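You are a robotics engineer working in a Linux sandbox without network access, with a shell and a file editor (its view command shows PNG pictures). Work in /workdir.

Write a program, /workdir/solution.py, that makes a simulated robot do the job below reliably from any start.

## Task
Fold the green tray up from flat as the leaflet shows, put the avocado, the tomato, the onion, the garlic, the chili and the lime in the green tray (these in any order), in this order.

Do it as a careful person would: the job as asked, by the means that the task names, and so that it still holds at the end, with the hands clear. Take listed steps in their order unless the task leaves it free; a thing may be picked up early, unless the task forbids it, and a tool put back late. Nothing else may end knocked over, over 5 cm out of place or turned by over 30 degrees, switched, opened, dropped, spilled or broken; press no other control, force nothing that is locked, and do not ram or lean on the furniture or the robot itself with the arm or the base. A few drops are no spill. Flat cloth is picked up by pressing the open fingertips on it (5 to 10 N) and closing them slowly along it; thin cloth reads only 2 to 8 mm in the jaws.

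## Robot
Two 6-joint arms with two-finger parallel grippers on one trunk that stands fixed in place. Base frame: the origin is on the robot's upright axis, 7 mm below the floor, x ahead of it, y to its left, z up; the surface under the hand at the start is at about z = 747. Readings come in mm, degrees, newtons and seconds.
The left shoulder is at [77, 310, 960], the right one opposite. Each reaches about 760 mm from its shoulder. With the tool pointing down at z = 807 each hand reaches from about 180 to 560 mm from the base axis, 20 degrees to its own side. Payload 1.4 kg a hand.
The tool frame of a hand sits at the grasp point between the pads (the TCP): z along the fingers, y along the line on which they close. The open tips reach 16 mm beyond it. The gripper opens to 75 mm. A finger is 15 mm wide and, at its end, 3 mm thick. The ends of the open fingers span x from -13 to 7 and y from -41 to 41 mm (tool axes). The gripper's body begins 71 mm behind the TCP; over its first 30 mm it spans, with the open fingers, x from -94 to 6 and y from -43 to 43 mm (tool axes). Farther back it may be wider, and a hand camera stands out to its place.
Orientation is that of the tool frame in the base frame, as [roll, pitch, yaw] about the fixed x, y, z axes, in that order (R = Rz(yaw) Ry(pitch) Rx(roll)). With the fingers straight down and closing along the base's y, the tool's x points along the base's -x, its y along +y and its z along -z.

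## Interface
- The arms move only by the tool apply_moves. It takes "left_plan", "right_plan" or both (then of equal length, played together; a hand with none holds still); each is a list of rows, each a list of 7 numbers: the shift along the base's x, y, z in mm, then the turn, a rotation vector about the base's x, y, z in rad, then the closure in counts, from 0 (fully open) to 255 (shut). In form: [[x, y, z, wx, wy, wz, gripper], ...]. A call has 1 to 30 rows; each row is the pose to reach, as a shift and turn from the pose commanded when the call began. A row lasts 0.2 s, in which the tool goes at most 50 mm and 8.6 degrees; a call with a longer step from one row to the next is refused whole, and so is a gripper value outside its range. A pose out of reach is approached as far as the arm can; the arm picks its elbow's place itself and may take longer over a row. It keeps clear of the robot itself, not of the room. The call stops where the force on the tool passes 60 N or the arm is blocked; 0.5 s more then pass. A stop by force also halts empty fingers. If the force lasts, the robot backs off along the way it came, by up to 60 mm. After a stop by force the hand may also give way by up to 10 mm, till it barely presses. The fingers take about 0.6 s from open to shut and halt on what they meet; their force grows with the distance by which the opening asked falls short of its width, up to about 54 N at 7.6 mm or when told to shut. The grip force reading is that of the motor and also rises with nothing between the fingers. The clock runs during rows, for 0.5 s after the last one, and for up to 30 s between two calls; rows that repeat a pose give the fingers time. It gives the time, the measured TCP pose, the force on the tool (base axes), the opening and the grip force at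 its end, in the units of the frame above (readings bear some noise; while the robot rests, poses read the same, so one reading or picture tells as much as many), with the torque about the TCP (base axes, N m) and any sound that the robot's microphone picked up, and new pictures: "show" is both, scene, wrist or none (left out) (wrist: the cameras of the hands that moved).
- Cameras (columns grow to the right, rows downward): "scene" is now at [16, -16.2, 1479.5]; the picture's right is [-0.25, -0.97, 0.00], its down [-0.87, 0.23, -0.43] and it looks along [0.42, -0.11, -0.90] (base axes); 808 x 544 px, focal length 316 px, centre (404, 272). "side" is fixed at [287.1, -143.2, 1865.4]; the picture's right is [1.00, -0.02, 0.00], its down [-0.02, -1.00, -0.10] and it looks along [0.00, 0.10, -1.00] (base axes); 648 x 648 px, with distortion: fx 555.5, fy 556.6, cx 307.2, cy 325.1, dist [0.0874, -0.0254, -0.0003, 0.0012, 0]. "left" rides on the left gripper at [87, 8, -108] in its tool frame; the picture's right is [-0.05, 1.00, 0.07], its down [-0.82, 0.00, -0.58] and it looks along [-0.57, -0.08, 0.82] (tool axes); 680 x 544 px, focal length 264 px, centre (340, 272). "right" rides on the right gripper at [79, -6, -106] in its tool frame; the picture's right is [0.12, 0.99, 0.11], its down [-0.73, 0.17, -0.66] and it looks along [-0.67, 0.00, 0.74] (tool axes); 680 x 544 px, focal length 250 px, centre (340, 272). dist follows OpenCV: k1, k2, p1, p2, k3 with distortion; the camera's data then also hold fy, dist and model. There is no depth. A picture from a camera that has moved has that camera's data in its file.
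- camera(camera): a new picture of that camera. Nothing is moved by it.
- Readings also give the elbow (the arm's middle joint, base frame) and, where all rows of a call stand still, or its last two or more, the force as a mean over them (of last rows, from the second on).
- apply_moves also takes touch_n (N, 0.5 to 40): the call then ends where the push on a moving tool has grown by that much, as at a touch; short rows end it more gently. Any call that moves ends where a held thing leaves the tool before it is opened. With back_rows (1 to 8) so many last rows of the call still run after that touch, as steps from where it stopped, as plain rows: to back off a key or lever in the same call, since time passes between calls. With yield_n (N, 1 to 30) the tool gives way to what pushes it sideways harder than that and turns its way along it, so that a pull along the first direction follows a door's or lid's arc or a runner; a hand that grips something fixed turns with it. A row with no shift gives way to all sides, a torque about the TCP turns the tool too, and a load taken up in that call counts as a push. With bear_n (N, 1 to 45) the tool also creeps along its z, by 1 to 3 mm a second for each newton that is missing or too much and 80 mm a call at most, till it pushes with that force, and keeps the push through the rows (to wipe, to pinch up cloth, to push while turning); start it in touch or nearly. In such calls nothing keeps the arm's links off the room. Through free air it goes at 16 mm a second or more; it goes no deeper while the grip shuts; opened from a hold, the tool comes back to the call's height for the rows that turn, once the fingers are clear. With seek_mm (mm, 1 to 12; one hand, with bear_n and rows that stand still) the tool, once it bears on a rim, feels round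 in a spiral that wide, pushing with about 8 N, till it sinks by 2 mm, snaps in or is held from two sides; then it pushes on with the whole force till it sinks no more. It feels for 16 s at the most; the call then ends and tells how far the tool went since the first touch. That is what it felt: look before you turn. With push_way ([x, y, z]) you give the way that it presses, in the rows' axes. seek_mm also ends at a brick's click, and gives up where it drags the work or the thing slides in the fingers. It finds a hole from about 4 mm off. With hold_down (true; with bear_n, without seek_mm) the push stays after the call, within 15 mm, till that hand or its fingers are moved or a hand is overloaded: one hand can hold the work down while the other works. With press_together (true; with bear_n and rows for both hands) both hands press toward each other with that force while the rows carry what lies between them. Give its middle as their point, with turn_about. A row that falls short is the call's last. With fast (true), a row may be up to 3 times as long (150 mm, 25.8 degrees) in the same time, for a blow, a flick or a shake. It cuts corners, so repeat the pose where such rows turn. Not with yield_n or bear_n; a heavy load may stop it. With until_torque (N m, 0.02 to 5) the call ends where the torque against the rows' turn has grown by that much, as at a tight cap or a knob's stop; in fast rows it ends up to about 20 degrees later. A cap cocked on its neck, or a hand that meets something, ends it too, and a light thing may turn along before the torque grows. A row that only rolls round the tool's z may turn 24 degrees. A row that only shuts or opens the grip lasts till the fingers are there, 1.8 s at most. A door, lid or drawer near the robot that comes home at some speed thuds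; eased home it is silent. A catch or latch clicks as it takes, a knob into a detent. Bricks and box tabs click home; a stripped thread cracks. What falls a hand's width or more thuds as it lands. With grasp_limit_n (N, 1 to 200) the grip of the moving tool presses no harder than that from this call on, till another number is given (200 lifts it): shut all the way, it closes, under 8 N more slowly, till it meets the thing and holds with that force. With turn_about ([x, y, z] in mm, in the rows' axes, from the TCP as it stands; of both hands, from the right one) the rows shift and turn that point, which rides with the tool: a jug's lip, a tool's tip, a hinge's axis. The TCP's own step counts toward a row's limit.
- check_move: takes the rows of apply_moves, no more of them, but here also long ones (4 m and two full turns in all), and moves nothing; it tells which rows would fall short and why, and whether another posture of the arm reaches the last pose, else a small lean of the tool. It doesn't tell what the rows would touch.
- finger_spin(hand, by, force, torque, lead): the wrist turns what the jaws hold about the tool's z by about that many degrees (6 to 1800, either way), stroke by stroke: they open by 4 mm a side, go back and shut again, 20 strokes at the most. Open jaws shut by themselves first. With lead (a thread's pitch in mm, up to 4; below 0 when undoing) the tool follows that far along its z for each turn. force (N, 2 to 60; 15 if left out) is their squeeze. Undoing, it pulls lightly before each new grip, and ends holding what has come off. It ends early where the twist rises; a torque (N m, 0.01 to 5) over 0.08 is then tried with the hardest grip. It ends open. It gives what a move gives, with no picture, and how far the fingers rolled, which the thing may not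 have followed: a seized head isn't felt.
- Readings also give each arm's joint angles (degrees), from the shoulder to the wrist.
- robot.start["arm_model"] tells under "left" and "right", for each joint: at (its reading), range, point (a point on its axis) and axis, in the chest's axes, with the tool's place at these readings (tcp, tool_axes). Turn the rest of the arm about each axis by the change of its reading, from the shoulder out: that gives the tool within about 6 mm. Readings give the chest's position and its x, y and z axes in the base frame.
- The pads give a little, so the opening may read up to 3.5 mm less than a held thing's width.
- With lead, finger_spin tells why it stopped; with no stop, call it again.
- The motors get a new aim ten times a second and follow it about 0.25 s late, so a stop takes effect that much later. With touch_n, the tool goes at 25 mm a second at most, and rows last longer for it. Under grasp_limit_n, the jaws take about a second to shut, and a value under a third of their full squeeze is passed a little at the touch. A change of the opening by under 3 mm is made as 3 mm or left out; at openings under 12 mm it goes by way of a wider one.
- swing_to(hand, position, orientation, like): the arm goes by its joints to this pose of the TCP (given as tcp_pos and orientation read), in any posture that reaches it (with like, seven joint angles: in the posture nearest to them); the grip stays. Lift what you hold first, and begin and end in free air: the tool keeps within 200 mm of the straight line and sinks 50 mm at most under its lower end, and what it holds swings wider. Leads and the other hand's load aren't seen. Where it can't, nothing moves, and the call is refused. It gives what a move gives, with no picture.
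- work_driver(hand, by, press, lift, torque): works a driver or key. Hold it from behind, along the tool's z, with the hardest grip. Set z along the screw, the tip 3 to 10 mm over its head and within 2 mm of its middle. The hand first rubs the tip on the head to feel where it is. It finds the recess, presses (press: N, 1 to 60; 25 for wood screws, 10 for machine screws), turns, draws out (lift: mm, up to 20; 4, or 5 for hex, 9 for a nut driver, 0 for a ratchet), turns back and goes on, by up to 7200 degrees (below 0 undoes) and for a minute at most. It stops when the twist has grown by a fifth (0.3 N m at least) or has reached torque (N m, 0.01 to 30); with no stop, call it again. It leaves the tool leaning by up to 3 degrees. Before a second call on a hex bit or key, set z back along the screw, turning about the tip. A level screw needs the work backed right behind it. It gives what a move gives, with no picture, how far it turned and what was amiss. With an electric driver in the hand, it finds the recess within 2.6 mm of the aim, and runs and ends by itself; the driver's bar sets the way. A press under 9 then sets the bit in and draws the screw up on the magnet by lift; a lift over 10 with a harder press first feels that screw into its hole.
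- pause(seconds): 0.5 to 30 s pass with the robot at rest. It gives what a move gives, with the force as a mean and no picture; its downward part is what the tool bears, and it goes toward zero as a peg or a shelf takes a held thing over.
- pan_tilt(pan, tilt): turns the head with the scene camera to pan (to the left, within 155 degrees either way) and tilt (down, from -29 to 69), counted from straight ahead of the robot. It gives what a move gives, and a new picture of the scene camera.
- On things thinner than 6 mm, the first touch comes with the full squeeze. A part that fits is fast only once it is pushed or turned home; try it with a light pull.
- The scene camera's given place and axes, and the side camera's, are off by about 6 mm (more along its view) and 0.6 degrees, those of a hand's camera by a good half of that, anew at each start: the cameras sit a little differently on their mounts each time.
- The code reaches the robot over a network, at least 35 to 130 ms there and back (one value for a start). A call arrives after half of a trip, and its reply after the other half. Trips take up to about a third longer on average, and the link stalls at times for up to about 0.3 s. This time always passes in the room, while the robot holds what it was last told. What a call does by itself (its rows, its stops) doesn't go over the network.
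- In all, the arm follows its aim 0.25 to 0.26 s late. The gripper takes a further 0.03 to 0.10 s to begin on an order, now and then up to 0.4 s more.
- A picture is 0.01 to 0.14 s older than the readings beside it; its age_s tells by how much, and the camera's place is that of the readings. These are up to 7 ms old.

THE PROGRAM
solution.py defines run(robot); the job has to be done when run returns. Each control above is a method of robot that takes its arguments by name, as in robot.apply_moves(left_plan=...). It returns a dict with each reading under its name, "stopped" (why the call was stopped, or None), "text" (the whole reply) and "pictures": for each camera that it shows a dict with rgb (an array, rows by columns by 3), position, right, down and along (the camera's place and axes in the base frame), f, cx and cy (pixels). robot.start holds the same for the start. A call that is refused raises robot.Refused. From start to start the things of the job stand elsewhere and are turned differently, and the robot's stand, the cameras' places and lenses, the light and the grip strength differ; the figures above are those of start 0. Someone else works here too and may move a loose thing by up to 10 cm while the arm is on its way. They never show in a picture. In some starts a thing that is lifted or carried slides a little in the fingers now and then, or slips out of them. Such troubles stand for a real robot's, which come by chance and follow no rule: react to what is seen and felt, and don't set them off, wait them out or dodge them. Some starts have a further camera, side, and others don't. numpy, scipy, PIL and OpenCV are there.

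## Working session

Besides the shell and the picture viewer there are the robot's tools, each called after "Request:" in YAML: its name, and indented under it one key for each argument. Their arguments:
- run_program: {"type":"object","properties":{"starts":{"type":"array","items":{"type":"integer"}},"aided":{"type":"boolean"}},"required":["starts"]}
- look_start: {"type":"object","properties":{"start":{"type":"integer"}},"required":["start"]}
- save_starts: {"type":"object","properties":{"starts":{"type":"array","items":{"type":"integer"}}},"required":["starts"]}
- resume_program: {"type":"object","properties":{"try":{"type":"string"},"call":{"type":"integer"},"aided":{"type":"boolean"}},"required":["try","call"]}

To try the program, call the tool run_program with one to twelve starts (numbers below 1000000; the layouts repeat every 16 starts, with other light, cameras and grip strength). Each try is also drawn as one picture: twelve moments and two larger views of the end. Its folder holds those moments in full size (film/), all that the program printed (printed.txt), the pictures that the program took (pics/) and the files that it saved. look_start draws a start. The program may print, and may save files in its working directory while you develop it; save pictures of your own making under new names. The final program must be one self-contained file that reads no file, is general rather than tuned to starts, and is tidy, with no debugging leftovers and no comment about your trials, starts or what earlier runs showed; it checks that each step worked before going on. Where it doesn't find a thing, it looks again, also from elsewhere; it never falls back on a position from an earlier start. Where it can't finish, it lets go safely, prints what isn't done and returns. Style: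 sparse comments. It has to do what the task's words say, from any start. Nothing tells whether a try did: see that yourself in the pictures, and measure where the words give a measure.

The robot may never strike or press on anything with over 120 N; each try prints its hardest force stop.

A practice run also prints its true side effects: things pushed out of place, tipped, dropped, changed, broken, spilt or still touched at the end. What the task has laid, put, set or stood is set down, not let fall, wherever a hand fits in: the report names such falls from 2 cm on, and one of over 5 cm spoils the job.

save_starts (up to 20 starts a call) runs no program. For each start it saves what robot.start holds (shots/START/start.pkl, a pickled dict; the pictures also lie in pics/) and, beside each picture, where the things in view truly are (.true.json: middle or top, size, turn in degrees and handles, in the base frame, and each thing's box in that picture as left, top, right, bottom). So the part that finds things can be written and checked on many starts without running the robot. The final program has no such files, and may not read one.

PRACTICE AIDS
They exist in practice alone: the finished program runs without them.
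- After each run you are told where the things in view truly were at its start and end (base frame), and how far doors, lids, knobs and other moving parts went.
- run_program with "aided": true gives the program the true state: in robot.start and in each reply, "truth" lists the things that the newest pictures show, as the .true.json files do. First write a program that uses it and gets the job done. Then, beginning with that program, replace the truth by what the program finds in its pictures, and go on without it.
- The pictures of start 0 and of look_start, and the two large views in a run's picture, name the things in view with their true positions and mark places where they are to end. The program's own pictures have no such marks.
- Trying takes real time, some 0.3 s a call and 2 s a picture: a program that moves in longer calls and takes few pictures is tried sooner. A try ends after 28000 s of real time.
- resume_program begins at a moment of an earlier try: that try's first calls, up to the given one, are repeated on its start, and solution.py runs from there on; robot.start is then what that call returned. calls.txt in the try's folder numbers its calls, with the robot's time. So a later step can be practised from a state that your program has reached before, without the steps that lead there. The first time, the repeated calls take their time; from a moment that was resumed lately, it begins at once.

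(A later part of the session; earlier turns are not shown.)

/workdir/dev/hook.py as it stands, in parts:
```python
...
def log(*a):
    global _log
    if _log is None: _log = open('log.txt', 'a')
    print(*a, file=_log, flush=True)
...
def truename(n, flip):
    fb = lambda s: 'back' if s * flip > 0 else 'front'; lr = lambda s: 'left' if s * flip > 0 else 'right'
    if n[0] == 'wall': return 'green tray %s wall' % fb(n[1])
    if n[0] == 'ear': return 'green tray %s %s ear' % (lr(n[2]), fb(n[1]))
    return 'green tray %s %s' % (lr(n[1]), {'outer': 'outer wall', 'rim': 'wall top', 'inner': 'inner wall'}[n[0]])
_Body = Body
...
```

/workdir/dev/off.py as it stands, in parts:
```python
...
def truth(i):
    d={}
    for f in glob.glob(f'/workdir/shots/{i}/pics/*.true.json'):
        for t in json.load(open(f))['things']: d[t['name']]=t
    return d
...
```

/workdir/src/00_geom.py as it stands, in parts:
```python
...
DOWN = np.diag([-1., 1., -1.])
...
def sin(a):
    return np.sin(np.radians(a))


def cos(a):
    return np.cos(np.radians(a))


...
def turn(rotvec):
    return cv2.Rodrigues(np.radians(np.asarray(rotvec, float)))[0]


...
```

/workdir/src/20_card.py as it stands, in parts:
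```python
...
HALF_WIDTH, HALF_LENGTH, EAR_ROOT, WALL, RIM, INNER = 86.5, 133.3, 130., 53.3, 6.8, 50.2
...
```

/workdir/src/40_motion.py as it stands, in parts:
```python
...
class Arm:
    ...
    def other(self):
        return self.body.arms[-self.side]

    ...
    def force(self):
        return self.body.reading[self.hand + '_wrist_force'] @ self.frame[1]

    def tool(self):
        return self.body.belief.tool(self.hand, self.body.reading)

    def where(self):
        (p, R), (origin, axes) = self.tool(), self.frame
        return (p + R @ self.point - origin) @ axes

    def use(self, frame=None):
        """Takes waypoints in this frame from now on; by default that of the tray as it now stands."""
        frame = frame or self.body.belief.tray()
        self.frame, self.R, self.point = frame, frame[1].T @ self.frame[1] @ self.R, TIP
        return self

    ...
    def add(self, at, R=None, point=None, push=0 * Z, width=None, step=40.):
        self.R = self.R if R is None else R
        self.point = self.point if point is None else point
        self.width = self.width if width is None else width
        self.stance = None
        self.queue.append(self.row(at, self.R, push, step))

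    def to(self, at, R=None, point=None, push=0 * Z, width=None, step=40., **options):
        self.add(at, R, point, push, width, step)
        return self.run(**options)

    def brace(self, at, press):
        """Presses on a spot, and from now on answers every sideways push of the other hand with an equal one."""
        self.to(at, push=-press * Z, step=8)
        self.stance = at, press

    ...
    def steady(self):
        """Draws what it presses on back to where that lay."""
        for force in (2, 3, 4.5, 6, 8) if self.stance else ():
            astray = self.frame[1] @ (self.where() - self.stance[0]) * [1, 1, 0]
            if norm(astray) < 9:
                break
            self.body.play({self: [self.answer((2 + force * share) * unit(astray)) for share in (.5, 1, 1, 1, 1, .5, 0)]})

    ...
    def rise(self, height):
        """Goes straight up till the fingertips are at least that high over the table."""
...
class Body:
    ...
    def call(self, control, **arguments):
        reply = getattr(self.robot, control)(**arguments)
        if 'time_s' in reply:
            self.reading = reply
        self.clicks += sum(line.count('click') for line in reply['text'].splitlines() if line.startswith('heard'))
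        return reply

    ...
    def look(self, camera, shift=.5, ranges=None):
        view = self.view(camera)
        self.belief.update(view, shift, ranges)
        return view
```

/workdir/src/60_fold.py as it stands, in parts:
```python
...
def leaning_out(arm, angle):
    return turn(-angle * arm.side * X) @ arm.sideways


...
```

```bash
cd /workdir && cat src/50_scene.py src/55_slide.py
```

```text
# ---------------------------------------------------------------- the table and the things on it

# Half length, half width, height over width; redness and blueness beside the card's, brightness beside the table's.
KINDS = {'garlic': (23, 23, .8, (.47, .24, .1)), 'avocado': (44, 28, .95, (.36, 0, -1.05)),
         'tomato': (27, 27, .78, (1.35, -.25, -1)), 'onion': (26, 26, 1, (1.04, .4, -1.15)),
         'lime': (27, 23, .96, (.29, -.7, 0)), 'chili': (32, 12, .85, (0, -.36, -.4))}
DECK_HIDES = 210.  # up to this x the robot's own deck hides the table from the head
LEAFLET_UP = np.array([sin(30), 0, cos(30)])
LEAFLET = Solid([y * Y + v * LEAFLET_UP for y in (-214, 214) for v in (0, 306)] + box([190], (-214, 214), [0]))
LEAFLET_INK = np.array([y * Y + v * LEAFLET_UP for y, v in ((-128.5, 64), (25, 71), (155, 193))])


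def disc(radius):
    return cv2.getStructuringElement(cv2.MORPH_ELLIPSE, (2 * int(radius) + 1,) * 2)


def unlikeness(colours):
    return np.stack([norm((colours - np.float32(kind[3])) * np.float32([1, .7, .4])) for kind in KINDS.values()], -1)


def search_tray(belief, view):
    """Finds the tray, as far as it is folded, anywhere in a picture of the head camera."""
    level, pitch = belief.x[2], 6
    xs, ys = np.arange(-60, 1000, pitch), np.arange(-750, 751, pitch)
    plane = np.reshape(box(xs, ys, [level]), (len(xs), len(ys), 3))
    red = sample(view.colour[..., 0], view.project(plane))
    card = np.percentile(red[40:-50, 60:-60], 8)
    green = (np.clip((card + .24 - red) / .1, -1, 1) * view.shows(plane)).astype(np.float32)
    best = -np.inf, None
    for yaw in range(-90, 90, 2):
        shape = np.zeros((101, 101), np.uint8)
        for solid in panel_solids(pose_panels(belief.x[:3], turn(yaw * Z), belief.x[belief.FOLD])):
            flat = (view.on_level(view.project(solid.points), level) - belief.x[:3])[:, 1::-1] / pitch + 50
            cv2.fillConvexPoly(shape, cv2.convexHull(flat.round().astype(np.int32)), 1)
        pattern = 2 * shape.astype(np.float32) - cv2.dilate(shape, disc(5))
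        _, score, _, (col, row) = cv2.minMaxLoc(cv2.matchTemplate(green, pattern, cv2.TM_CCORR))
        best = max(best, (score / abs(pattern).sum(), (xs[row + 50], ys[col + 50], yaw)))
    if best[0] > .4:
        belief.forget(belief.TRAY[[0, 1, 3]], [25, 25, 6], best[1])
    return best[0] > .4


def find_leaflet(view, level):
    """The leaflet's board, placed by its three dark green drawings."""
    ink = cv2.erode((view.colour[..., 0] < view.card[0] + .24).astype(np.uint8), disc(1))
    _, _, stats, centres = cv2.connectedComponentsWithStats(ink)
    areas = stats[:, cv2.CC_STAT_AREA] * (stats[:, cv2.CC_STAT_AREA] < 5000)
    triples = np.reshape(list(itertools.permutations(centres[areas >= max(60, np.sort(areas)[-12:][0])], 3)), (-1, 3, 2))
    seen = view.on_level(triples, level + LEAFLET_INK[:, 2:]) @ [1, 1j, 0]
    drawn = LEAFLET_INK @ [1, 1j, 0]
    spin = np.exp(1j * np.angle(seen @ np.conj(drawn - drawn.mean())))
    feet = seen - spin[:, None] * drawn
    error = feet.std(1) + 100 * (spin.real < .3)
    if error.min(initial=np.inf) < 15:
        foot = feet[error.argmin()].mean()
        return LEAFLET.placed(np.array([foot.real, foot.imag, level]), turn(np.angle(spin[error.argmin()], deg=True) * Z))


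def find_table_edge(belief, view):
    """The table's near edge as a direction into the table and a distance along that."""
    origin, card = belief.x[:3], view.cover(panel_solids(belief.panels()), 12).astype(np.float32)
    along, edges = np.arange(-400, 401, 10.), [(.06, X, DECK_HIDES)]
    for yaw in np.arange(-35, 35.1, .5):
        inward, sideways, _ = turn(yaw * Z).T
        points = origin - np.arange(90, 300, 2.)[:, None, None] * inward + along[:, None] * sideways
        uv = view.project(points)
        colours, plain = sample(view.colour, uv), ((sample(card, uv) == 0) & (points[..., 0] > DECK_HIDES))[2:-2]
        steps = np.sort(np.where(plain, norm(colours[4:] - colours[:-4]), 9), axis=1)
        step = steps[np.arange(len(steps)), plain.sum(1) // 4] * (plain.sum(1) > 25)
        edges.append((step.max(), inward, points[2 + step.argmax(), 0] @ inward))
    return max(edges, key=lambda e: e[0])[1:]


class Thing:
    """A vegetable, taken as an ellipsoid that lies on a level."""

    def __init__(self, name, shape, level):
        x, y, self.yaw, a, b = shape
        self.name, self.radii = name, np.array([a, b, b * KINDS[name][2]])
        self.centre, self.axes = np.array([x, y, level + self.radii[2]]), turn(self.yaw * Z)

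    def extent(self, direction):
        return norm(direction @ self.axes * self.radii)

    def gap(self, points):
        d = points - self.centre
        return norm(d) * (1 - 1 / (norm(d @ self.axes / self.radii) + 1e-9))

    def graze(self, eye, rays):
        """By how much each ray misses the surface."""
        start, way = ((v @ self.axes) / self.radii for v in (eye - self.centre, rays))
        return self.gap(eye - rays * (way @ start / dot(way, way))[:, None])


def fit_thing(view, name, outline, middle, level):
    a, b, ratio, _ = KINDS[name]
    rays, at = view.rays(outline), view.on_level(middle, level + b * ratio)
    yaw = np.angle((((view.on_level(outline, at[2]) - at) @ [1, 1j, 0]) ** 2).sum(), deg=True) / 2

    def thing(shape):
        return Thing(name, [*shape[:3], *np.exp(shape[3:]) * [a, b]], level)

    def misfit(shape):
        return np.r_[np.arcsinh(thing(shape).graze(view.eye, rays) / 1.5), 14 * shape[3:], 25 * (shape[3] - shape[4]), (shape[2] - yaw) / 100]

    fit = least_squares(misfit, [*at[:2], yaw, .02, 0], x_scale=[1, 1, 5, .03, .03], max_nfev=30)
    return thing(fit.x), np.mean(abs(fit.fun[:-4])) / 2 + 2 * abs(fit.x[3:]).sum()


class Tabletop:
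    """A picture, prepared for finding vegetables on the table."""

    def __init__(self, view, belief, leaflet):
        self.view, self.level = view, belief.x[2]
        self.hidden = view.cover(view.robot + [leaflet] * bool(leaflet), 5) | view.cover(panel_solids(belief.panels()), 3)
        self.colour = view.colour - np.float32([*view.card[:2], 0])
        uv = np.stack(np.meshgrid(*(np.arange(0, n, 4) for n in view.size)), -1)
        spots, small = view.on_level(uv, self.level) - belief.x[:3], self.colour[::4, ::4]
        plain = ~self.hidden[::4, ::4] & (abs(spots[..., 0] - 150) < 450) & (abs(spots[..., 1]) < 800)
        sure = plain & (abs(spots[..., 0] - 120) < 220) & (abs(spots[..., 1]) < 520)
        self.table = usual = np.median(small[sure] if sure.sum() > 300 else small.reshape(-1, 3), axis=0)
        for tolerance, span in ((.1, 8), (.06, 5)):
            weights = (plain & (norm((small - self.table) * [1, 1, .35]) < tolerance)).astype(np.float32)[..., None]
            sums = cv2.GaussianBlur(np.dstack([(small - usual) * weights, weights]), (0, 0), span * (2 if view.name in HANDS else 1))
            self.table = usual + sums[..., :3] / (sums[..., 3:] + .01)
        self.table = cv2.resize(self.table, tuple(view.size))
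        change = self.colour - self.table
        self.colour = np.maximum(self.colour - self.table * np.float32(Z), np.float32([-9, -.8, -1.3]))
        self.bare = norm(cv2.blur(change, (3, 3)) * [1, 1, .3]) < .12
        self.bold = norm(change * [1, 1, .3]) > .21
        self.pale = (cv2.blur(change @ np.float32([0, 1.4, .6]), (3, 3)) > .07) & (change[..., 2] > -.5)
        self.grain = 3 if view.name in HANDS else 1
        self.likeliest = unlikeness(cv2.GaussianBlur(self.colour, (0, 0), self.grain))[..., 1:].argmin(-1) + 1

    def find(self, name):
        view, (a, b), kind = self.view, KINDS[name][:2], list(KINDS).index(name)
        stands_out = (self.pale if name == 'garlic' else self.bold) & ~self.hidden
        core = (stands_out & ((self.likeliest == kind) | (name == 'garlic'))).astype(np.uint8)
        core = cv2.morphologyEx(cv2.morphologyEx(core, cv2.MORPH_CLOSE, disc(self.grain)), cv2.MORPH_OPEN, disc(self.grain))
        found = [(None, 2.5)]
        for contour in cv2.findContours(core | cv2.dilate(core, disc(2)) & stands_out, cv2.RETR_EXTERNAL, cv2.CHAIN_APPROX_NONE)[0]:
            outline = contour[::max(1, len(contour) // 50), 0]
            middle = outline.mean(0)
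            at, outward = view.on_level(middle, self.level + b), unit(outline - middle)
            scale = view.f / ((at - view.eye) @ view.axes[:, 2])
            if not (.2 < cv2.contourArea(contour) / (np.pi * a * b * scale ** 2) < 4 and 120 < at[0] < 950 and abs(at[1]) < 900):
                continue
            beside, ring = (tuple(np.clip(outline + r * outward + .5, 0, view.size - 1).astype(int).T[::-1]) for r in (2.5, 14 * scale))
            free = view.inside(outline) & ~self.hidden[beside] & ~self.bold[beside]
            bare = (self.bare[ring] & ~self.hidden[ring]).sum() / max((~self.hidden[ring]).sum(), 1)
            if free.mean() > .3 and bare > .35:
                thing, doubt = fit_thing(view, name, (outline + .3 * outward)[free], middle, self.level)
                colour = np.median(sample(self.colour, (outline + middle) / 2), axis=0)
                found.append((thing, doubt + 1 - bare + 1.5 * unlikeness(colour)[kind]))
        return min(found, key=lambda f: f[1])[0]


def head_views(body):
    """Turns the head to ever other views of the table, with the arms out of the way."""
    body.park()
    for pan, tilt, reach in ((0, 62, None), (25, 55, (230, 620)), (-25, 55, (420, 650))):
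        for arm in body.arms.values() if reach else ():
            arm.use(WORLD).to([reach[0], reach[1] * arm.side, body.belief.x[2] + 230], DOWN)
        body.call('pan_tilt', pan=pan, tilt=tilt)
        yield body.view('scene')


def find_tray(body):
    for view in head_views(body):
        if search_tray(body.belief, view) and body.belief.update(view):
            return
    raise Failed('the tray was not found')


def survey(body, names):
    """Finds the leaflet, the table's edge and the named vegetables."""
    belief, body.things = body.belief, {}
    for view in head_views(body):
        if not belief.update(view, 3) and search_tray(belief, view):
            belief.update(view)
        body.leaflet = find_leaflet(view, belief.x[2]) or body.leaflet
        body.table_edge = body.table_edge or find_table_edge(belief, view)
        top = Tabletop(view, belief, body.leaflet)
        body.things.update({n: thing for n in names if n not in body.things and (thing := top.find(n))})
        if len(body.things) == len(names) and body.leaflet:
            return


# ---------------------------------------------------------------- laying the blank ready

def calibrate(body, arm):
    """Looks at the flat blank from several postures, which shows how far the arm's readings are off."""
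    belief, s = body.belief, arm.side
    for along, height, yaw, lean in ((90, 110, 0, (0, 0)), (20, 70, 0, (-15, -20)), (130, 70, 20, (15, 15)), (0, 70, 50, (-25, 0)),
                                     (110, 80, 90, (15, -10)), (20, 60, 90, (0, 25)), (60, 40, 90, (-20, 0))):
        origin, axes = belief.tray()
        at = origin + axes @ [np.clip(370 - origin[0], -85, 0), s * along, height]
        R = turn([s * lean[0], lean[1], 0]) @ turn(-s * yaw * Z) @ DOWN
        for _ in range(8):
            if arm.use(WORLD).joints(at, R)[1] > 6:
                arm.to(at, R, width=0)
                belief.sight_fingertips(body.look(arm.hand, .05))
                break
            at = at + 25 * unit([160 - at[0], 300 * s - at[1], 0]) + 4 * Z
    arm.park()


def plan_slide(body):
    """A way (rows of x, y, yaw) past the other things to where both arms can fold the blank, and what hinders there."""
    pitch, half = np.array([8, 10, 2.5]), np.array([20, 20, 24])
    poses = body.belief.x[[0, 1, 3]] + (np.stack(np.indices(2 * half + 1), -1) - half) * pitch
    middle, spin = poses @ [1, 1j, 0], np.exp(1j * poses[..., 2] * RAD)

    def placed(x, y):
        at = middle + spin * (x + 1j * y)
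        return np.stack([at.real, at.imag, np.full(at.shape, body.belief.x[2])], -1)

    def overlap(point, radius, areas):
        at = (point @ [1, 1j, 0] - middle) / spin
        beyond = [np.stack([abs(at.real) - x, abs(at.imag) - y], -1) for x, y in areas]
        return np.maximum(radius - np.min([norm(np.maximum(b, 0)) + np.minimum(b.max(-1), 0) for b in beyond], axis=0), 0)

    blank, work = ((140, 212), (88, 246)), ((144, 216), (92, 250), (30, 276), (168, 110))
    toll, crowding = np.zeros(middle.shape), {}
    for name, thing in body.things.items():
        ends = [thing.centre + s * (thing.radii[0] - thing.radii[1]) * thing.axes[:, 0] for s in (1, -1)]
        toll += np.max([overlap(end, thing.radii[1] + 8, blank) for end in ends], axis=0) ** 2 / 20
        crowding[name] = np.max([overlap(end, thing.radii[1] + 12, work) for end in ends], axis=0)
    if body.leaflet:
        foot = np.linspace(*body.leaflet.points[[0, 2]], 18)
        toll += np.max([overlap(point, 25, blank) for point in foot], axis=0) ** 2 / 4
    inward, edge = body.table_edge
    overhang = np.max([edge - placed(-HALF_WIDTH, y) @ inward for y in (-100, 100)], axis=0)
    stretch = np.array([[norm((placed(x, s * y) - [60, 300 * s, 0])[..., :2]) - 490 for x, y in ((140, 90), (120, 193), (45, 115))]
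                        for s in (1, -1)])
    faults = [overhang + 10, stretch[:, 0].min(0), *stretch[:, 1:].max(1), 2 * (388 - poses[..., 0]),
              1.5 * (abs(poses[..., 2]) - 3), *crowding.values()]
    steps = norm(np.stack(np.indices((3, 3, 3)), -1) - 1) * 4
    cost = np.full(toll.shape, 1e9)
    cost[tuple(half)] = 0
    for _ in range(40):
        cost = np.minimum(cost, grey_erosion(cost, structure=-steps, mode='nearest') + toll)
    total = cost + toll + sum(np.maximum(fault, 0) ** 2 for fault in faults)
    cells = [np.add(np.unravel_index(total[1:-1, 1:-1, 1:-1].argmin(), 2 * half - 1), 1)]
    cost = np.pad(cost, 1, constant_values=np.inf)
    while (cells[-1] != half).any():
        around = cost[tuple(slice(i, i + 3) for i in cells[-1])] + np.where(steps, steps, np.inf)
        cells.append(cells[-1] + np.unravel_index(around.argmin(), around.shape) - 1)
    return np.array([poses[tuple(cell)] for cell in cells[::-1]]), [n for n in crowding if crowding[n][tuple(cells[0])] > 14]


def slide_blank(body, way, press=7):
    """Slides the blank with a fingertip on each end. The wrists lag under the drag and catch up as the press eases."""
    belief, tracks = body.belief, {}
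    way = uniform_filter1d(np.pad(np.repeat(way, 3, axis=0), ((4, 4), (0, 0)), 'edge'), 9, axis=0)
    for s, arm in body.arms.items():
        choices = [np.array([[x, y, belief.x[2]] + turn(yaw * Z) @ spot for x, y, yaw in way])
                   for spot in box((-50, 0, 50), (160 * s, 218 * s), [CARD])]
        track = tracks[s] = min(choices, key=lambda t: max(abs(norm(t[:, :2] - [60, 300 * s]) - 350).max(), 420 - t[:, 0].min()))
        arm.rise(100)
        arm.to(track[0] + 100 * Z, arm.reaching(track[0]), width=0, grasp_limit_n=10)
        arm.add(track[0] + 12 * Z)
        arm.add(track[0], step=5)
        arm.to(track[0], push=-press * Z, step=5)
    for s, arm in body.arms.items():
        for last, at in zip(tracks[s], tracks[s][1:]):
            arm.add(at, arm.reaching(at), push=press * (.4 * (at - last) / max(norm(at - last), 2.5) - Z))
        for share in np.linspace(1, 0, 10):
            arm.add(at, push=-press * share * Z)
        for height in (.5, 1, 1.5, 2, 3, 5, 10, 30, 65, 100):
            arm.add(at + height * Z)
    body.run_both()
    belief.x[[0, 1, 3]] = way[-1]
    if not all([body.look('left', 20).fits, body.look('right', 2).fits]):
        find_tray(body)
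```

```bash
cd /workdir && cat src/60_fold.py; cat dev/hook.py dev/mk.sh dev/e32.py dev/e35.py dev/lg.sh dev/last.sh dev/mv.sh
```

```text
# ---------------------------------------------------------------- folding

def leaning_out(arm, angle):
    return turn(-angle * arm.side * X) @ arm.sideways


def at_end(arm, inward, height):
    """A point on the tray's middle line, given from the fold of the end wall on the arm's side."""
    return np.array([0, arm.side * (HALF_LENGTH - inward), height])


def inspect(body, arm, ranges, sx=0):
    """Looks along the tray from beyond its end, where the walls, the ears and the end flap all show."""
    for attempt in range(3):
        if attempt:
            find_tray(body)
        arm.rise(105)
        arm.other.steady()
        arm.use().to([30 * sx, arm.side * (170 + 15 * abs(sx)), 110], leaning_out(arm, 15 + 7 * abs(sx)))
        if body.look(arm.hand, 6, ranges).fits:
            return
    raise Failed('the tray does not look as it should')


def hold_down(body, arm, x, y, roll=0):
    """Keeps the tray in place with a fingertip on its floor."""
    spot = np.array([x, y, CARD])
    if not arm.stance or norm(np.subtract(arm.stance[0], spot)) > 1 or norm(arm.frame[0] - body.belief.tray()[0]) > 20:
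        arm.other.park()
        inspect(body, arm, {})
        arm.use().to(spot + 100 * Z, turn(roll * Y) @ leaning_out(arm, 27), CORNER, width=0, grasp_limit_n=200)
        arm.to(spot + 12 * Z)
        arm.to(spot - Z, step=6)
        arm.brace(spot, 30)


def lift_wall(body, arm, sx, y, squeeze):
    """Lifts a long wall by the hold of a finger's pad on its edge, till it keeps a bend."""
    rest = max(body.belief.angle('wall', sx), 0)
    drop, onto_table, top = min(WALL * sin(rest), 11), -4 * (rest < 8), np.interp(rest, (2, 7), (28, 92))

    def edge(angle, gap, below, push=(0, 0), step=40.):
        width = np.interp(angle, (30, 60), (54, 30))
        arm.add([sx * (HALF_WIDTH + WALL * cos(angle) + gap), y, WALL * sin(angle) - below], turn(8 * sx * Y) @ leaning_out(arm, 28),
                CORNER + width / 2 * sx * arm.sideways[0, 1] * Y, np.array([-sx * push[0], 0, push[1]]), width, step)
        return arm

    arm.rise(85)
    arm.use()
    edge(rest, 10, -75).run()
    edge(rest, 10, -20).run()
    body.look(arm.hand, 1)
    arm.use()
    edge(rest, 7, -8).run()
    edge(rest, 7, drop, (0, 1.5 * onto_table), 5).run()
    edge(rest, 0, drop, (squeeze, onto_table), 8).run()
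    for angle in np.linspace(rest, top, 9)[1:]:
        edge(angle, 0, drop, (np.interp(angle, (25, 90), (squeeze, 6)), np.interp(angle, (10, 45), (4, 0))), 3)
    arm.run(); body.peek(arm.hand, 'top')
    edge(top / 2, 4, drop, step=10)
    edge(top / 2, 14, -15, step=10).run()
    inspect(body, arm, {('wall', sx): (0, 85)}, sx)


def crease_wall(body, arm, sx, y, far):
    """Folds a started wall far over and holds it there, so that it springs back to nearly upright."""
    rest = body.belief.angle('wall', sx)

    def behind(angle):
        return np.array([sx * (HALF_WIDTH + 42 * cos(angle) + 5 * sin(angle)), y, 1.5 + 42 * sin(angle) - 3 * cos(angle)])

    def under_edge(angle, gap):
        return np.array([sx * (HALF_WIDTH + WALL * cos(angle) + gap), y, WALL * sin(angle) - 14])

    def rolled(angle):
        return turn(sx * np.clip((angle - 80) / 3, 0, 20) * Y) @ leaning_out(arm, 28)

    arm.rise(85)
    arm.grip(0, 200)
    arm.use().to([*under_edge(rest, 14)[:2], 85], rolled(0), CORNER)
    arm.add(under_edge(rest, 14), step=20)
    for angle in np.arange(rest, 80, 10):
        arm.add(under_edge(angle, 5), push=-4 * sx * X, step=8)
    for angle in np.linspace(90, far, 7):
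        arm.add(behind(angle), rolled(angle), push=8 * np.array([-sx * sin(angle), 0, cos(angle)]), step=10)
    arm.to(behind(far), push=np.array([-sx * 6, 0, -14]), step=8)
    body.call('pause', seconds=10); body.peek(arm.hand, 'held')
    for angle in np.linspace(far - 6, 60, 6):
        arm.add(behind(angle), rolled(angle), step=15)
    arm.to(behind(60) + 50 * Z)
    inspect(body, arm, {('wall', sx): (10, 110), ('ear', sx, 1): (-45, 5), ('ear', sx, -1): (-45, 5)}, sx)


def fold_ear(body, arm, sx, far):
    """Sweeps an ear well past square, so that it stays turned in."""
    wall, rest = body.belief.angle('wall', sx), body.belief.angle('ear', sx, arm.side)

    def behind(angle, along=52, up=24):
        return np.array([sx * (HALF_WIDTH + up * cos(wall) - along * sin(angle) * sin(wall)), arm.side * (EAR_ROOT + along * cos(angle)),
                         1.5 + up * sin(wall) + along * sin(angle) * cos(wall)])

    arm.rise(90)
    arm.use().to([*behind(rest - 25)[:2], 90], leaning_out(arm, 20), width=0, grasp_limit_n=10)
    arm.add(behind(rest - 25) + 8 * Z, step=20)
    for angle in np.linspace(rest - 10, far, 11):
        arm.add(behind(angle), step=10)
    for angle in np.linspace(far, 40, 7):
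        arm.add(behind(angle), step=15)
    arm.to([*behind(40)[:2], 95])
    inspect(body, arm, {('ear', sx, arm.side): (-20, 100)})


def lift_flap(body, arm, far):
    """Lifts an end flap by the hold of a finger's pad on its edge, till it keeps a bend."""
    sy = arm.side
    arm.rise(95)
    arm.use().to(at_end(arm, -122, 95), turn(-8 * sy * X) @ DOWN, TIP + 18 * sy * Y, width=36)
    arm.to(at_end(arm, -120, 25))
    body.look(arm.hand, 1)
    arm.use().to(at_end(arm, -117, 8), point=TIP + 18 * sy * Y)
    arm.to(at_end(arm, -117, -2), step=5)
    arm.add(at_end(arm, -FLAP, -1), push=-9 * sy * Y, step=8)
    arm.add(at_end(arm, -FLAP, 8), push=-9 * sy * Y, step=2)
    for angle in np.linspace(12, far, 5):
        radius = FLAP - angle / 16
        arm.add(at_end(arm, -radius * cos(angle), radius * sin(angle)), push=np.array([0, -7 * sy, 1.5]), step=5)
    arm.run()
    for angle, radius in ((36, 110), (24, 112), (20, 125)):
        arm.add(at_end(arm, -radius * cos(angle), radius * sin(angle)), step=10)
    arm.run()
    inspect(body, arm, {('outer', sy): (0, 70), ('rim', sy): (-5, 15)})


def roll_over(body, arm):
    """Sweeps the flap up and over the ears with the back of a finger, and ends with the jaws astride the double wall."""
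    sy = arm.side

    def sweep(inward, height, width, push):
        arm.add(at_end(arm, inward, height), DOWN, TIP - sy * (width / 2 + 1.5) * Y, np.array([0, -sy * push[0], push[1]]), width, 6)

    p, R = pose_panels(0 * Z, np.eye(3), body.belief.x[Belief.FOLD])['inner', sy]
    _, y, z = p + R @ at_end(arm, 14 - FLAP, -12)
    start = (HALF_LENGTH - sy * y, z) if z > 45 else (-120, 5)
    arm.rise(110)
    arm.use().to(at_end(arm, start[0], 115), DOWN, width=0, grasp_limit_n=200)
    arm.add(at_end(arm, start[0], start[1] + 20), step=20)
    sweep(*start, 0, (0, 0))
    for inward, height, width, push in ((-108, 5, 0, (4, 0)), (-99, 27, 0, (4, 1)), (-87, 46, 0, (4, 1)), (-72, 63, 0, (4, 1)),
                                        (-54, 76, 0, (4, 1)), (-26, 79, 0, (4, 0)), (0, 82, 0, (4, 0)), (20, 80, 25, (4, 0)),
                                        (34, 72, 46, (3, -2))):
        if inward > start[0]:
            sweep(inward, min(height, max(z - 4, 64)) if z > 45 else height, width, push)
    for inward, height, width, down in ((38, 60, 50, 4), (38, 50, 49, 4), (36, 42, 45, 4), (32, 34, 36, 4), (26, 27, 28, 4),
                                        (30, 20, 33, 1), (30, 10, 33, 1)):
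        sweep(inward, height, width, (0, -down))
        arm.run()


def lock_tabs(body, arm):
    """Squeezes the double wall till its tabs stand over their slots, lets them sink in and presses them home."""
    def rock(inward, height):
        for angle in (6, -6, 0):  # rocking lets the inner wall creep along the pad
            arm.add(at_end(arm, inward, height), turn(angle * Y) @ DOWN, step=5)
        arm.run()

    arm.to(at_end(arm, 13, 11), point=TIP, step=6)
    for _ in range(5):
        arm.to(at_end(arm, 6, 11), width=0, step=2, grasp_limit_n=200)
        rock(4, 12)
        if arm.opening() < 10.5:
            break
        arm.grip(arm.opening() + 4, 200)
    arm.grip(0, 10)
    rock(3.4, 4)
    arm.to(at_end(arm, 3.4, 8), step=6)
    arm.grip(40, 200)
    arm.to(at_end(arm, 3.4, 110))


def press_rim(body, arm, force):
    arm.grip(0, 200)
    for inward in (3.4, -1, 8):
        arm.use().to(at_end(arm, inward, 80), arm.sideways)
        arm.to(at_end(arm, inward, 59), step=6)
        arm.to(at_end(arm, inward, 57), push=-10 * Z, step=6)
        if arm.force()[2] > 5:
            arm.to(at_end(arm, inward, 57), push=-force * Z, step=6)
            arm.to(at_end(arm, inward, 59), step=6)
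            break
    arm.rise(90)


def until(done, steps, trouble):
    """Yields one step after another while the work is not done."""
    for step in steps:
        if done():
            return
        yield step
    if not done():
        raise Failed(trouble)


def raise_wall(body, arm, sx):
    angle, y = body.belief.angle, np.clip(arm.side * (100 if sx > 0 else 40) - body.belief.x[1], -100, 100)
    for squeeze in until(lambda: angle('wall', sx) > 32, (14, 13, 15, 17, 15, 19), 'a long wall would not come up'):
        hold_down(body, arm.other, -18 * sx, y, -22 * sx)
        lift_wall(body, arm, sx, y, squeeze)
    for depth in until(lambda: angle('wall', sx) > 79, (144, 147, 150, 154), 'a long wall does not stay up'):
        hold_down(body, arm.other, -18 * sx, y, -22 * sx)
        crease_wall(body, arm, sx, y, depth)


def tuck_ears(body, arm):
    hold_down(body, arm.other, 0, -85 * arm.side)
    inspect(body, arm, {('ear', sx, arm.side): (-45, 100) for sx in (1, -1)})
    for sx in (1, -1):
        for depth in until(lambda: body.belief.angle('ear', sx, arm.side) > 50, (132, 140, 148), 'an ear does not stay in'):
            hold_down(body, arm.other, 0, -85 * arm.side)
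            fold_ear(body, arm, sx, depth)


def close_end(body, arm):
    belief, sy, clicks = body.belief, arm.side, body.clicks
    spans = {('outer', sy): (0, 100), ('rim', sy): (0, 110), ('inner', sy): (0, 120), ('ear', 1, sy): (75, 100), ('ear', -1, sy): (75, 100)}

    def locked():
        return body.clicks >= clicks + 2

    for _ in until(locked, range(4), 'the tabs of the %s end did not click home' % arm.hand):
        hold_down(body, arm.other, 0, -85 * sy)
        if belief.angle('outer', sy) > 78:
            arm.use().to(at_end(arm, 13, 90), DOWN, width=44)
        else:
            tuck_ears(body, arm)
            for height in until(lambda: belief.angle('outer', sy) > 6.5, (48, 52, 55, 58), 'an end flap would not come up'):
                hold_down(body, arm.other, 0, -85 * sy)
                lift_flap(body, arm, height)
            hold_down(body, arm.other, 0, -85 * sy)
            roll_over(body, arm)
        lock_tabs(body, arm)
        inspect(body, arm, dict.fromkeys(spans, (88, 91)) if locked() else spans)
        if belief.angle('outer', sy) > 78:
            press_rim(body, arm, 17 if locked() else 26)
    inspect(body, arm, dict.fromkeys(spans, (88, 91)))


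def lay_ready(body):
    for _ in range(4):
        survey(body, KINDS)
        way, hindering = plan_slide(body)
        if len(way) <= 2:
            return
        slide_blank(body, way)


def fold_tray(body):
    find_tray(body)
    for arm in body.arms.values():
        calibrate(body, arm)
    lay_ready(body)
    for sx in (-1, 1):
        origin, axes = body.belief.tray()
        arm = body.arms[1 if origin[1] + 140 * sx * axes[1, 0] > 0 else -1]
        raise_wall(body, arm, sx)
    tuck_ears(body, arm)
    close_end(body, arm.other)
    close_end(body, arm)
    body.park()


import pickle, glob, time, sys
np.set_printoptions(precision=1, suppress=True, linewidth=220)
_log = None
def log(*a):
    global _log
    if _log is None: _log = open('log.txt', 'a')
    print(*a, file=_log, flush=True)
def short(n):
    if n[0] == 'wall': return 'B' if n[1] > 0 else 'F'
    if n[0] == 'ear': return ('l' if n[2] > 0 else 'r') + ('b' if n[1] > 0 else 'f')
    return ('L' if n[1] > 0 else 'R') + {'outer': 'o', 'rim': 't', 'inner': 'i'}[n[0]]
def truename(n, flip):
    fb = lambda s: 'back' if s * flip > 0 else 'front'; lr = lambda s: 'left' if s * flip > 0 else 'right'
    if n[0] == 'wall': return 'green tray %s wall' % fb(n[1])
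    if n[0] == 'ear': return 'green tray %s %s ear' % (lr(n[2]), fb(n[1]))
    return 'green tray %s %s' % (lr(n[1]), {'outer': 'outer wall', 'rim': 'wall top', 'inner': 'inner wall'}[n[0]])
_Body = Body
class Body(_Body):
    def __init__(self, robot):
        _Body.__init__(self, robot); self.n = 0; self.truth = {}; self.extra = {}; self.note(robot.start); self.resumed = False
        for f in ['/workdir/runs/%s/state2.pk' % SRC] if self.reading['time_s'] else []:
            with open(f, 'rb') as fh:
                try:
                    while True:
                        k, st = pickle.load(fh)
                        if st[0] == AT: best = st; self.resumed = True
                except EOFError: pass
            if self.resumed:
                self.n, self.truth, self.extra, bel, arms = best; self.belief.__dict__.update(bel)
                for s in arms:
                    a = self.arms[s]; a.__dict__.update(arms[s]); a.queue = []; a.command = Row(*a.command) if len(a.command) > 2 else Row(*a.command, a.width, 0 * Z, 40.)
                k = self.extra.get('body')
                if k: self.clicks, self.table_edge = k[0], k[2]; self.leaflet = k[1] and Solid(*k[1]); self.things = {n: Thing(n, *v) for n, v in k[3].items()}
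                log('resumed', f, self.n); break
        assert self.resumed or not self.reading['time_s']
        import atexit; atexit.register(self.save); self.n = globals().get('AT', self.n) if self.resumed else 0
    def key(self): return (self.reading['time_s'], [round(v) for h in HANDS for v in self.reading[h + '_tcp_pos']])
    def save(self):
        self.extra['body'] = self.clicks, self.leaflet and (self.leaflet.points, self.leaflet.planes), self.table_edge, {n: ([*t.centre[:2], t.yaw, *t.radii[:2]], t.centre[2] - t.radii[2]) for n, t in self.things.items()}
        with open('state2.pk', 'ab') as f:
            pickle.dump((self.key(), (self.n, self.truth, self.extra, {k: v for k, v in self.belief.__dict__.items() if k != 'seen'},
                                      {s: {k: tuple(v) if k == 'command' else v for k, v in a.__dict__.items() if k not in ('body', 'queue')} for s, a in self.arms.items()})), f)
    def note(self, r):
        self.now = {t['name']: t for t in r.get('truth', [])}; self.truth.update(self.now)
    def call(self, control, **kw):
        self.save(); self.n += 1
        r = _Body.call(self, control, **kw); self.note(r)
        if control == 'apply_moves':
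            f = sys._getframe(1)
            while f.f_code.co_name in ('run', 'to', 'grip', 'run_both', 'play', 'brace') and f.f_back.f_code.co_name != '<module>': f = f.f_back
            with open('moves.txt', 'a') as fh:
                for h in HANDS:
                    if h + '_plan' in kw: a = self.arms[SIDE[h]]; print('#%d' % self.n, f.f_code.co_name, h[0], a.where().round().astype(int), 'w%.1f' % a.opening(), 'g%.0f' % r[h + '_gripper_force'], a.force().round().astype(int), file=fh)
        extra = [l for l in r['text'].split('\n') if l and not l.startswith(('left_', 'right_', 'chest', 'head', 'time_s', 'left joints', 'right joints', 'taken', 'stops so far'))]
        if extra and (control != 'check_move' or 'short' in r['text']): log('  #%d' % self.n, ' | '.join(extra).replace('the force on the tool changed by as much as was asked; the commanded pose now lies on the row\'s line, as far along as the tool got', 'touch').replace('out of reach, approached as far as the arm can', 'OOR')[:170])
        return r
    def look(self, camera, shift=.5, ranges=None, tag=None):
        B = self.belief; before = B.x.copy(), B.cov.copy(), dict(B.card)
        v = _Body.look(self, camera, shift, ranges)
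        r = dict(v.reading); pic = dict(r['pictures'][camera]); pic['rgb'] = cv2.imencode('.png', pic['rgb'], [cv2.IMWRITE_PNG_COMPRESSION, 1])[1]; r['pictures'] = {camera: pic}
        pickle.dump((camera, r, shift, ranges, before), open('look%03d.pk' % self.n, 'wb'))
        self.report(tag or (lambda f: f.f_back.f_code.co_name if f.f_code.co_name == 'inspect' else '~' + f.f_code.co_name)(sys._getframe(1)), camera, '%d/%d' % (v.match.hits, v.match.misses), ranges)
        return v
    def view(self, camera):
        v = _Body.view(self, camera); B = self.belief
        if sys._getframe(1).f_code.co_name != 'look':
            r = dict(v.reading); pic = dict(r['pictures'][camera]); pic['rgb'] = cv2.imencode('.png', pic['rgb'], [cv2.IMWRITE_PNG_COMPRESSION, 1])[1]; r['pictures'] = {camera: pic}
            pickle.dump((camera, r, 3, None, (B.x.copy(), B.cov.copy(), dict(B.card))), open('view%03d.pk' % self.n, 'wb'))
        return v
    def peek(self, camera, tag=''):
        self.call('camera', camera=camera); self.report(tag, camera, '', None, False)
    def report(self, tag, camera, text, ranges, est=True):
        B = self.belief; t = self.truth.get('green tray'); flip = -1 if t and t['yaw'] > 0 else 1; out = []
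        for n in HINGES:
            a = B.angle(*n); tr = self.now.get(truename(n, flip), {}).get('now'); old = self.extra.get(n, (0, 0))
            if (ranges and n in ranges) or abs(a - old[0]) > 2.5 or (tr is not None and (abs(tr - old[1]) > 1.5 or (est and abs(tr - a) > 5))):
                out.append(short(n) + ('%.0f' % a if est else '') + ('' if tr is None else '(%.0f)' % tr)); self.extra[n] = a, old[1] if tr is None else tr
        if est: out.append('T%s' % B.x[:4].round(0).astype(int))
        if camera in HANDS:
            a = self.arms[SIDE[camera]]; p, R = a.tool(); o, T = B.tray()
            out.append('tip%s w%.0f F%s' % (((p + R @ a.point - o + (B.x[B.JITTER[:3]] if est else 0)) @ T).round(0).astype(int), a.opening(), a.force().round(0).astype(int)))
        log('#%d %s %s %s' % (self.n, tag, camera[0], text), *out)

_survey, _plan_slide = survey, plan_slide
def survey(body, *a, **k):
    r = _survey(body, *a, **k); t = body.truth.get('green tray'); off = body.belief.x[:3] - t['centre'] + 1.5 * Z if t else 0 * Z
    log('#%d survey T' % body.n, body.belief.x[:4].round(), 'off', off.round(), '' if body.leaflet else 'NOLEAF', 'edge%.0f' % body.table_edge[1], *[n[0] + str((g.centre - off - (body.truth[n]['centre'] if n in body.truth else 0))[:2].round().astype(int)) for n, g in body.things.items()]); return r
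def plan_slide(body):
    r = _plan_slide(body); log('  plan', r[0][0].round(), r[0][-1].round(), r[1]); return r
#!/bin/bash
cat /workdir/src/*.py /workdir/dev/hook.py "$@" > /workdir/solution.py
def run(robot):
    body=Body(robot)
    try: fold_tray(body)
    except Failed as e:
        log('FAILED',e); print(e)
        for arm in body.arms.values():
            if arm.opening()>3: arm.grip(min(arm.opening()+25,OPEN),200)
    body.park()
SRC,AT='065_start7',121
def bite(body, arm, sx, y, squeeze, lean, roll, tops=(7,), yaw=0, step=3):
    def edge(angle, gap, below, push=(0, 0), step=40.):
        width = 54
        arm.add([sx * (HALF_WIDTH + WALL * cos(angle) + gap), y, WALL * sin(angle) - below], turn(yaw*Z) @ turn(roll * sx * Y) @ leaning_out(arm, lean),
                np.array([5*np.sign(lean),0,16]) + width / 2 * sx * arm.sideways[0, 1] * Y, np.array([-sx * push[0], 0, push[1]]), width, step)
        return arm
    edge(0, 10, -20).run(); arm.other.steady()
    _Body.look(body, arm.hand, 3); arm.use()
    edge(0, 7, -8).run(); edge(0, 7, 0, (0, -6), 5).run(); edge(0, 0, 0, (squeeze, -4), 8).run(); f=arm.force().round(), arm.where().round(), np.degrees(np.arcsin(arm.tool()[1][2,1])).round(1)
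    out=[]
    for top in tops:
        edge(top, 0, 0, (squeeze, 4), step).run(); body.call('camera', camera=arm.hand)
        out.append('%s%s%s'%(arm.where()[[0,2]].round().astype(int), arm.force().round().astype(int), body.now.get(truename(('wall',sx),1),{}).get('now')))
        if abs(arm.where()[0])<110: break
    log(lean, roll, yaw, squeeze, step, *f, '->', *out)
    edge(top / 2, 4, 0, step=10); edge(top / 2, 14, -15, step=10).run()
def run(robot):
    body=Body(robot); h=body.arms[1]; arm=h.other
    arm.use().to([130,-48,80],leaning_out(arm,28),width=54)
    for lean,roll,yaw,sq,step in ((28,8,0,14,3),(28,8,0,19,3),(5,8,0,14,3),(28,8,-15,14,3),(28,14,0,14,3)):
        bite(body,arm,1,-48,sq,lean,roll,(4,8,11,14),yaw=yaw,step=step)
#!/bin/bash
cat ${1:-$(/workdir/dev/last.sh)}/log.txt | grep -v " ~calibrate \| ~lift_wall \| ~lift_flap \| ~slide_blank l\| hold_down . [0-9][0-9][0-9]/[0-9][0-9]\? " | sed 's/\.0,/,/g; s/\.0\]/]/g; s/\. / /g; s/\.\]/]/g; s/  */ /g; s/\[ /[/g; s/ (the readings are.*//; s/the force on the tool passed its limit at//; s/the arm would meet//; s/ tip\[-*[0-9]* -*1[678][0-9] 1[01][0-9]\].*//; s/ (1 is at the shoulder)//; s/; the commanded pose.*//; s/ hand OOR: row [0-9, ]*(row [0-9]*:/ OOR/' | cut -c1-150 | head -${2:-70}
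#!/bin/bash
ls -d /workdir/runs/* | sort | tail -${1:-1}
#!/bin/bash
# mv.sh RUN from to
awk -v a=$2 -v b=$3 '{n=substr($1,2)+0} n>=a&&n<=b' /workdir/runs/$1*/moves.txt | sed 's/  */ /g; s/\[ /[/g' | cut -c1-70
```

```bash
cd /workdir && dev/lg.sh runs/065_start7 40; echo; cat runs/069*/log.txt | cut -c1-260; echo; dev/lg.sh runs/065_start14 30
```

```text
#38 survey T [508 -60 746 -4] off [11 -3 6] edge289 g[-5 1] a[-3 3] t[-3 -4] o[-9 2] l[4 4] c[1 3]
 plan [508 -60 -4] [388 -50 -4] []
#47 ~slide_blank r 345/12 T[410 -54 745 -3] tip[-26 -214 103] w0 F[0 0 -1]
#53 survey T [408 -54 745 -3] off [8 -1 5] edge289 g[-2 -1] a[-1 1] t[-1 -5] o[-6 1] l[6 3] c[4 1]
 plan [408 -54 -3] [392 -44 -3] []
#61 ~slide_blank r 207/1 T[403 -51 745 -3] tip[38 -212 103] w0 F[0 1 -1]
#67 survey T [401 -51 745 -3] off [7 -1 4] edge289 g[-2 0] a[-1 0] t[0 -5] o[-6 1] l[7 3] c[5 1]
 plan [401 -51 -3] [393 -51 -3] []
 #70 left OOR joint 4 at its end; short by 4.0 mm and 1.0 degrees)
#81 top r F(27) tip[-134 0 21] w55 F[-12 -1 -3]
#87 lift_wall r 349/20 F9(9) T[404 -52 744 -3]
#95 top r F(93) tip[-85 11 46] w30 F[-8 -1 2]
#101 lift_wall r 335/14 F45(45) T[404 -53 744 -3]
#106 held r F(141) lf(-13) rf(-13) tip[-51 13 31] w0 F[-3 1 10]
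#111 crease_wall r 329/7 F84(84) lf-20 rf-1(-1) T[404 -52 744 -3]
#129 top r tip[57 -58 26] w54 F[3 1 -1]
#133 lift_wall r 315/17 B0(0) T[403 -52 744 -3]
#141 top r tip[63 -56 26] w54 F[5 2 -1]
#145 lift_wall r 317/15 B0(-0) T[403 -52 744 -3]
#153 top r tip[51 -58 28] w54 F[-3 0 0]
#157 lift_wall r 318/15 B-0(-0) T[403 -52 744 -3]
#165 top r tip[39 -60 30] w54 F[-2 0 0]
#173 lift_wall r 315/17 B0(0) T[408 -49 744 -4]
#181 top r tip[51 -58 26] w54 F[1 -1 -1]
#185 lift_wall r 317/16 B-0(-0) T[408 -49 744 -4]
#193 top r tip[31 -60 32] w54 F[4 1 -1]
#201 lift_wall r 318/19 B0(0) T[404 -49 744 -6]
FAILED a long wall would not come up

resumed /workdir/runs/065_start7/state2.pk 121
28 8 0 14 3 [16. -0.  4.] [144. -48.   2.] 6.7 -> [144   6][14  0 -2]4.0 [145   9][16  0 -2]6.7 [143  11][14  1 -2]8.8 [61 17][ 0  0 -1]-0.0
28 8 0 19 3 [20.  0.  7.] [142. -49.   3.] 7.5 -> [140   4][16 -1 -2]3.3 [141   8][18 -1 -2]5.7 [142  11][19  0 -2]8.8 [141  13][18  1 -4]10.5
5 8 0 14 3 [15.  1.  6.] [141. -45.   2.] 5.8 -> [138   4][ 9  0 -3]4.7 [140   7][12  1 -2]7.7 [139  10][13  1 -3]10.5 [70 20][3 1 1]0.0
28 8 -15 14 3 [14. -1.  8.] [141. -52.   2.] 7.7 -> [142   5][14  0 -1]2.7 [141   8][13  0 -2]6.1 [141  10][14  0 -4]8.6 [64 10][-2 -2  0]-0.0
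28 14 0 14 3 [13. -1.  6.] [140. -50.   1.] 14.1 -> [144   7][16  0 -2]4.8 [141   7][13  0 -4]6.3 [81 18][1 2 1]-0.0

#36 survey T [383 161 743 14] off [-3 3 5] edge210 g[2 -1] a[-8 3] t[3 0] o[0 1] l[-4 -1] c[87 257]
 plan [383 161 14] [383 81 4] []
#44 ~slide_blank r 278/1 T[380 102 743 8] tip[-66 -235 101] w0 F[0 0 0]
#50 survey T [380 103 743 8] off [-2 2 4] edge210 g[2 -1] a[-8 3] t[3 0] o[0 2] l[-5 -1] c[86 257]
 plan [380 103 8] [388 83 3] []
#58 ~slide_blank r 268/2 T[379 92 743 7] tip[-8 -226 102] w0 F[2 1 0]
#64 survey T [380 92 743 7] off [-2 1 4] edge210 g[2 0] a[-8 4] t[3 1] o[0 2] l[-5 0] c[86 258]
 plan [380 92 7] [388 82 4] []
#78 top l tip[-76 -71 44] w54 F[-2 1 1]
#82 lift_wall l 330/13 F-0(-0) T[380 92 742 7]
#90 top l tip[-80 -70 43] w54 F[-1 1 1]
#94 lift_wall l 331/12 F-1 T[379 92 742 7]
#102 top l tip[-71 -71 46] w54 F[1 -2 -1]
#106 lift_wall l 332/10 F-1 T[380 92 742 7]
#114 top l tip[-64 -73 49] w54 F[0 0 -1]
#123 lift_wall l 321/12 F-1(0) T[364 86 742 6]
#131 top l tip[-74 -71 45] w54 F[1 -2 -2]
#140 lift_wall l 328/13 F-1 T[363 86 742 6]
#148 top l tip[-58 -73 51] w54 F[-1 0 -1]
#157 lift_wall l 348/13 F-1(0) T[355 76 742 13] tip[2 196 112] w54 F[-2 0 0]
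FAILED a long wall would not come up
 #162 right OOR joint 4 at its end; short by 11.0 mm and 0.0 degrees)
```

```bash
cd /workdir && cat > dev/e36.py <<'E'
SRC,AT='065_start14',70
def bite(body, arm, sx, y, squeeze, plan, step=3, width=54):
    def edge(angle, gap, below, lean, roll, yaw, push=(0, 0), step=40., corner=5):
        arm.add([sx * (HALF_WIDTH + WALL * cos(angle) + gap), y, WALL * sin(angle) - below], turn(yaw*sx*arm.side*Z) @ turn(roll * sx * Y) @ leaning_out(arm, lean),
                np.array([corner,0,16]) + width / 2 * sx * arm.sideways[0, 1] * Y, np.array([-sx * push[0], 0, push[1]]), width, step)
        return arm
    o=plan[0][1:]; c=5 if o[0]>0 else -5
    edge(0, 10, -20,*o,corner=c).run(); arm.other.steady()
    _Body.look(body, arm.hand, 3); arm.use()
    edge(0, 7, -8,*o,corner=c).run(); edge(0, 7, 0,*o, (0, -6), 5,c).run(); edge(0, 0, 0,*o, (squeeze, -4), 8,c).run(); f=arm.force().round(), arm.where().round(), np.degrees(np.arcsin(arm.tool()[1][2,:2])).round(1)
    out=[]; t=body.truth.get('green tray'); flip=-1 if t['yaw']>0 else 1
    for top,*o in plan[1:]:
        edge(top, 0, 0,*o, (squeeze, 4), step,c).run(); body.call('camera', camera=arm.hand)
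        out.append('%s%s%s'%(arm.where()[[0,2]].round().astype(int), arm.force().round().astype(int), body.now.get(truename(('wall',sx),flip),{}).get('now')))
        if abs(arm.where()[0])<100: break
    log(squeeze, plan[0][1:], *f, '->', *out, 'H', arm.other.force().round(), arm.other.where().round())
    edge(top / 2, 4, 0,*o, step=10); edge(top / 2, 14, -15,*o, step=10).run()
def run(robot):
    body=Body(robot); h=body.arms[-1]; arm=h.other; y=h.stance[0][1]; log(h.stance)
    h.brace(h.stance[0],40)
    arm.rise(85); arm.use().to([-130,y,80],leaning_out(arm,28),width=54)
    for sq in (9,14):
        bite(body,arm,-1,y,sq,[(a,28,8,0) for a in (0,2,4,6,8,10,12)])
    bite(body,arm,-1,y,12,[(0,-2,8,6),(4,-2,8,6),(5,14,8,6),(5,28,8,6),(5,28,12,-6),(8,28,12,-6),(11,28,12,-6),(13,28,12,-6)])
    bite(body,arm,-1,y,24,[(a,28,8,0) for a in (0,4,8,12,16,20,25,30)])
E
dev/mk.sh dev/e36.py; dev/mv.sh 065_start14 64 78; python3 - <<'E'
import sys; sys.path.insert(0,'/workdir')
exec(''.join(open('/workdir/src/'+f).read() for f in ('00_geom.py',)))
for side in (1,-1):
  for sx in (1,-1):
    sw=turn(-90*side*Z)@DOWN
    R=turn(6*sx*side*Z)@sw
    print(side,sx,'B minus A, outward:',sx*(R@[-10,0,0])[0])
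E
```

```text
#65 inspect r [0 -170 110] w0.0 g38 [-3 -1 -1]
#67 hold_down r [9 -57 100] w0.0 g39 [0 0 1]
#68 hold_down r [17 -52 16] w0.0 g38 [-5 -3 2]
#69 hold_down r [18 -51 6] w0.0 g39 [4 1 4]
#70 hold_down r [17 -51 5] w0.0 g39 [-1 0 30]
#71 lift_wall l [-151 -52 75] w53.9 g0 [-1 2 0]
#72 lift_wall l [-150 -53 21] w53.9 g0 [1 0 2]
#74 lift_wall l [-147 -52 8] w53.9 g0 [-1 1 1]
#75 lift_wall l [-149 -49 2] w53.7 g0 [-1 5 20]
#76 lift_wall l [-139 -43 0] w55.1 g6 [-15 4 12]
#76 lift_wall r [16 -53 2] w0.0 g39 [12 -1 28]
#77 lift_wall l [-76 -71 44] w53.9 g0 [-2 1 1]
#77 lift_wall r [14 -53 1] w0.0 g38 [6 -1 28]
1 1 B minus A, outward: 1.0452846326765353
1 -1 B minus A, outward: 1.0452846326765342
-1 1 B minus A, outward: 1.0452846326765353
-1 -1 B minus A, outward: 1.0452846326765342
```

```bash
cd /workdir && sed -i 's/turn(yaw\*sx\*arm.side\*Z)/turn(-yaw*sx*arm.side*Z)/' dev/e36.py && dev/mk.sh dev/e36.py; grep -n "OOR\|stop" runs/065_start14/log.txt | head
```

```text
44:  #162 right hand OOR: row 3 (row 3: joint 4 at its end (1 is at the shoulder); short by 11.0 mm and 0.0 degrees)
```

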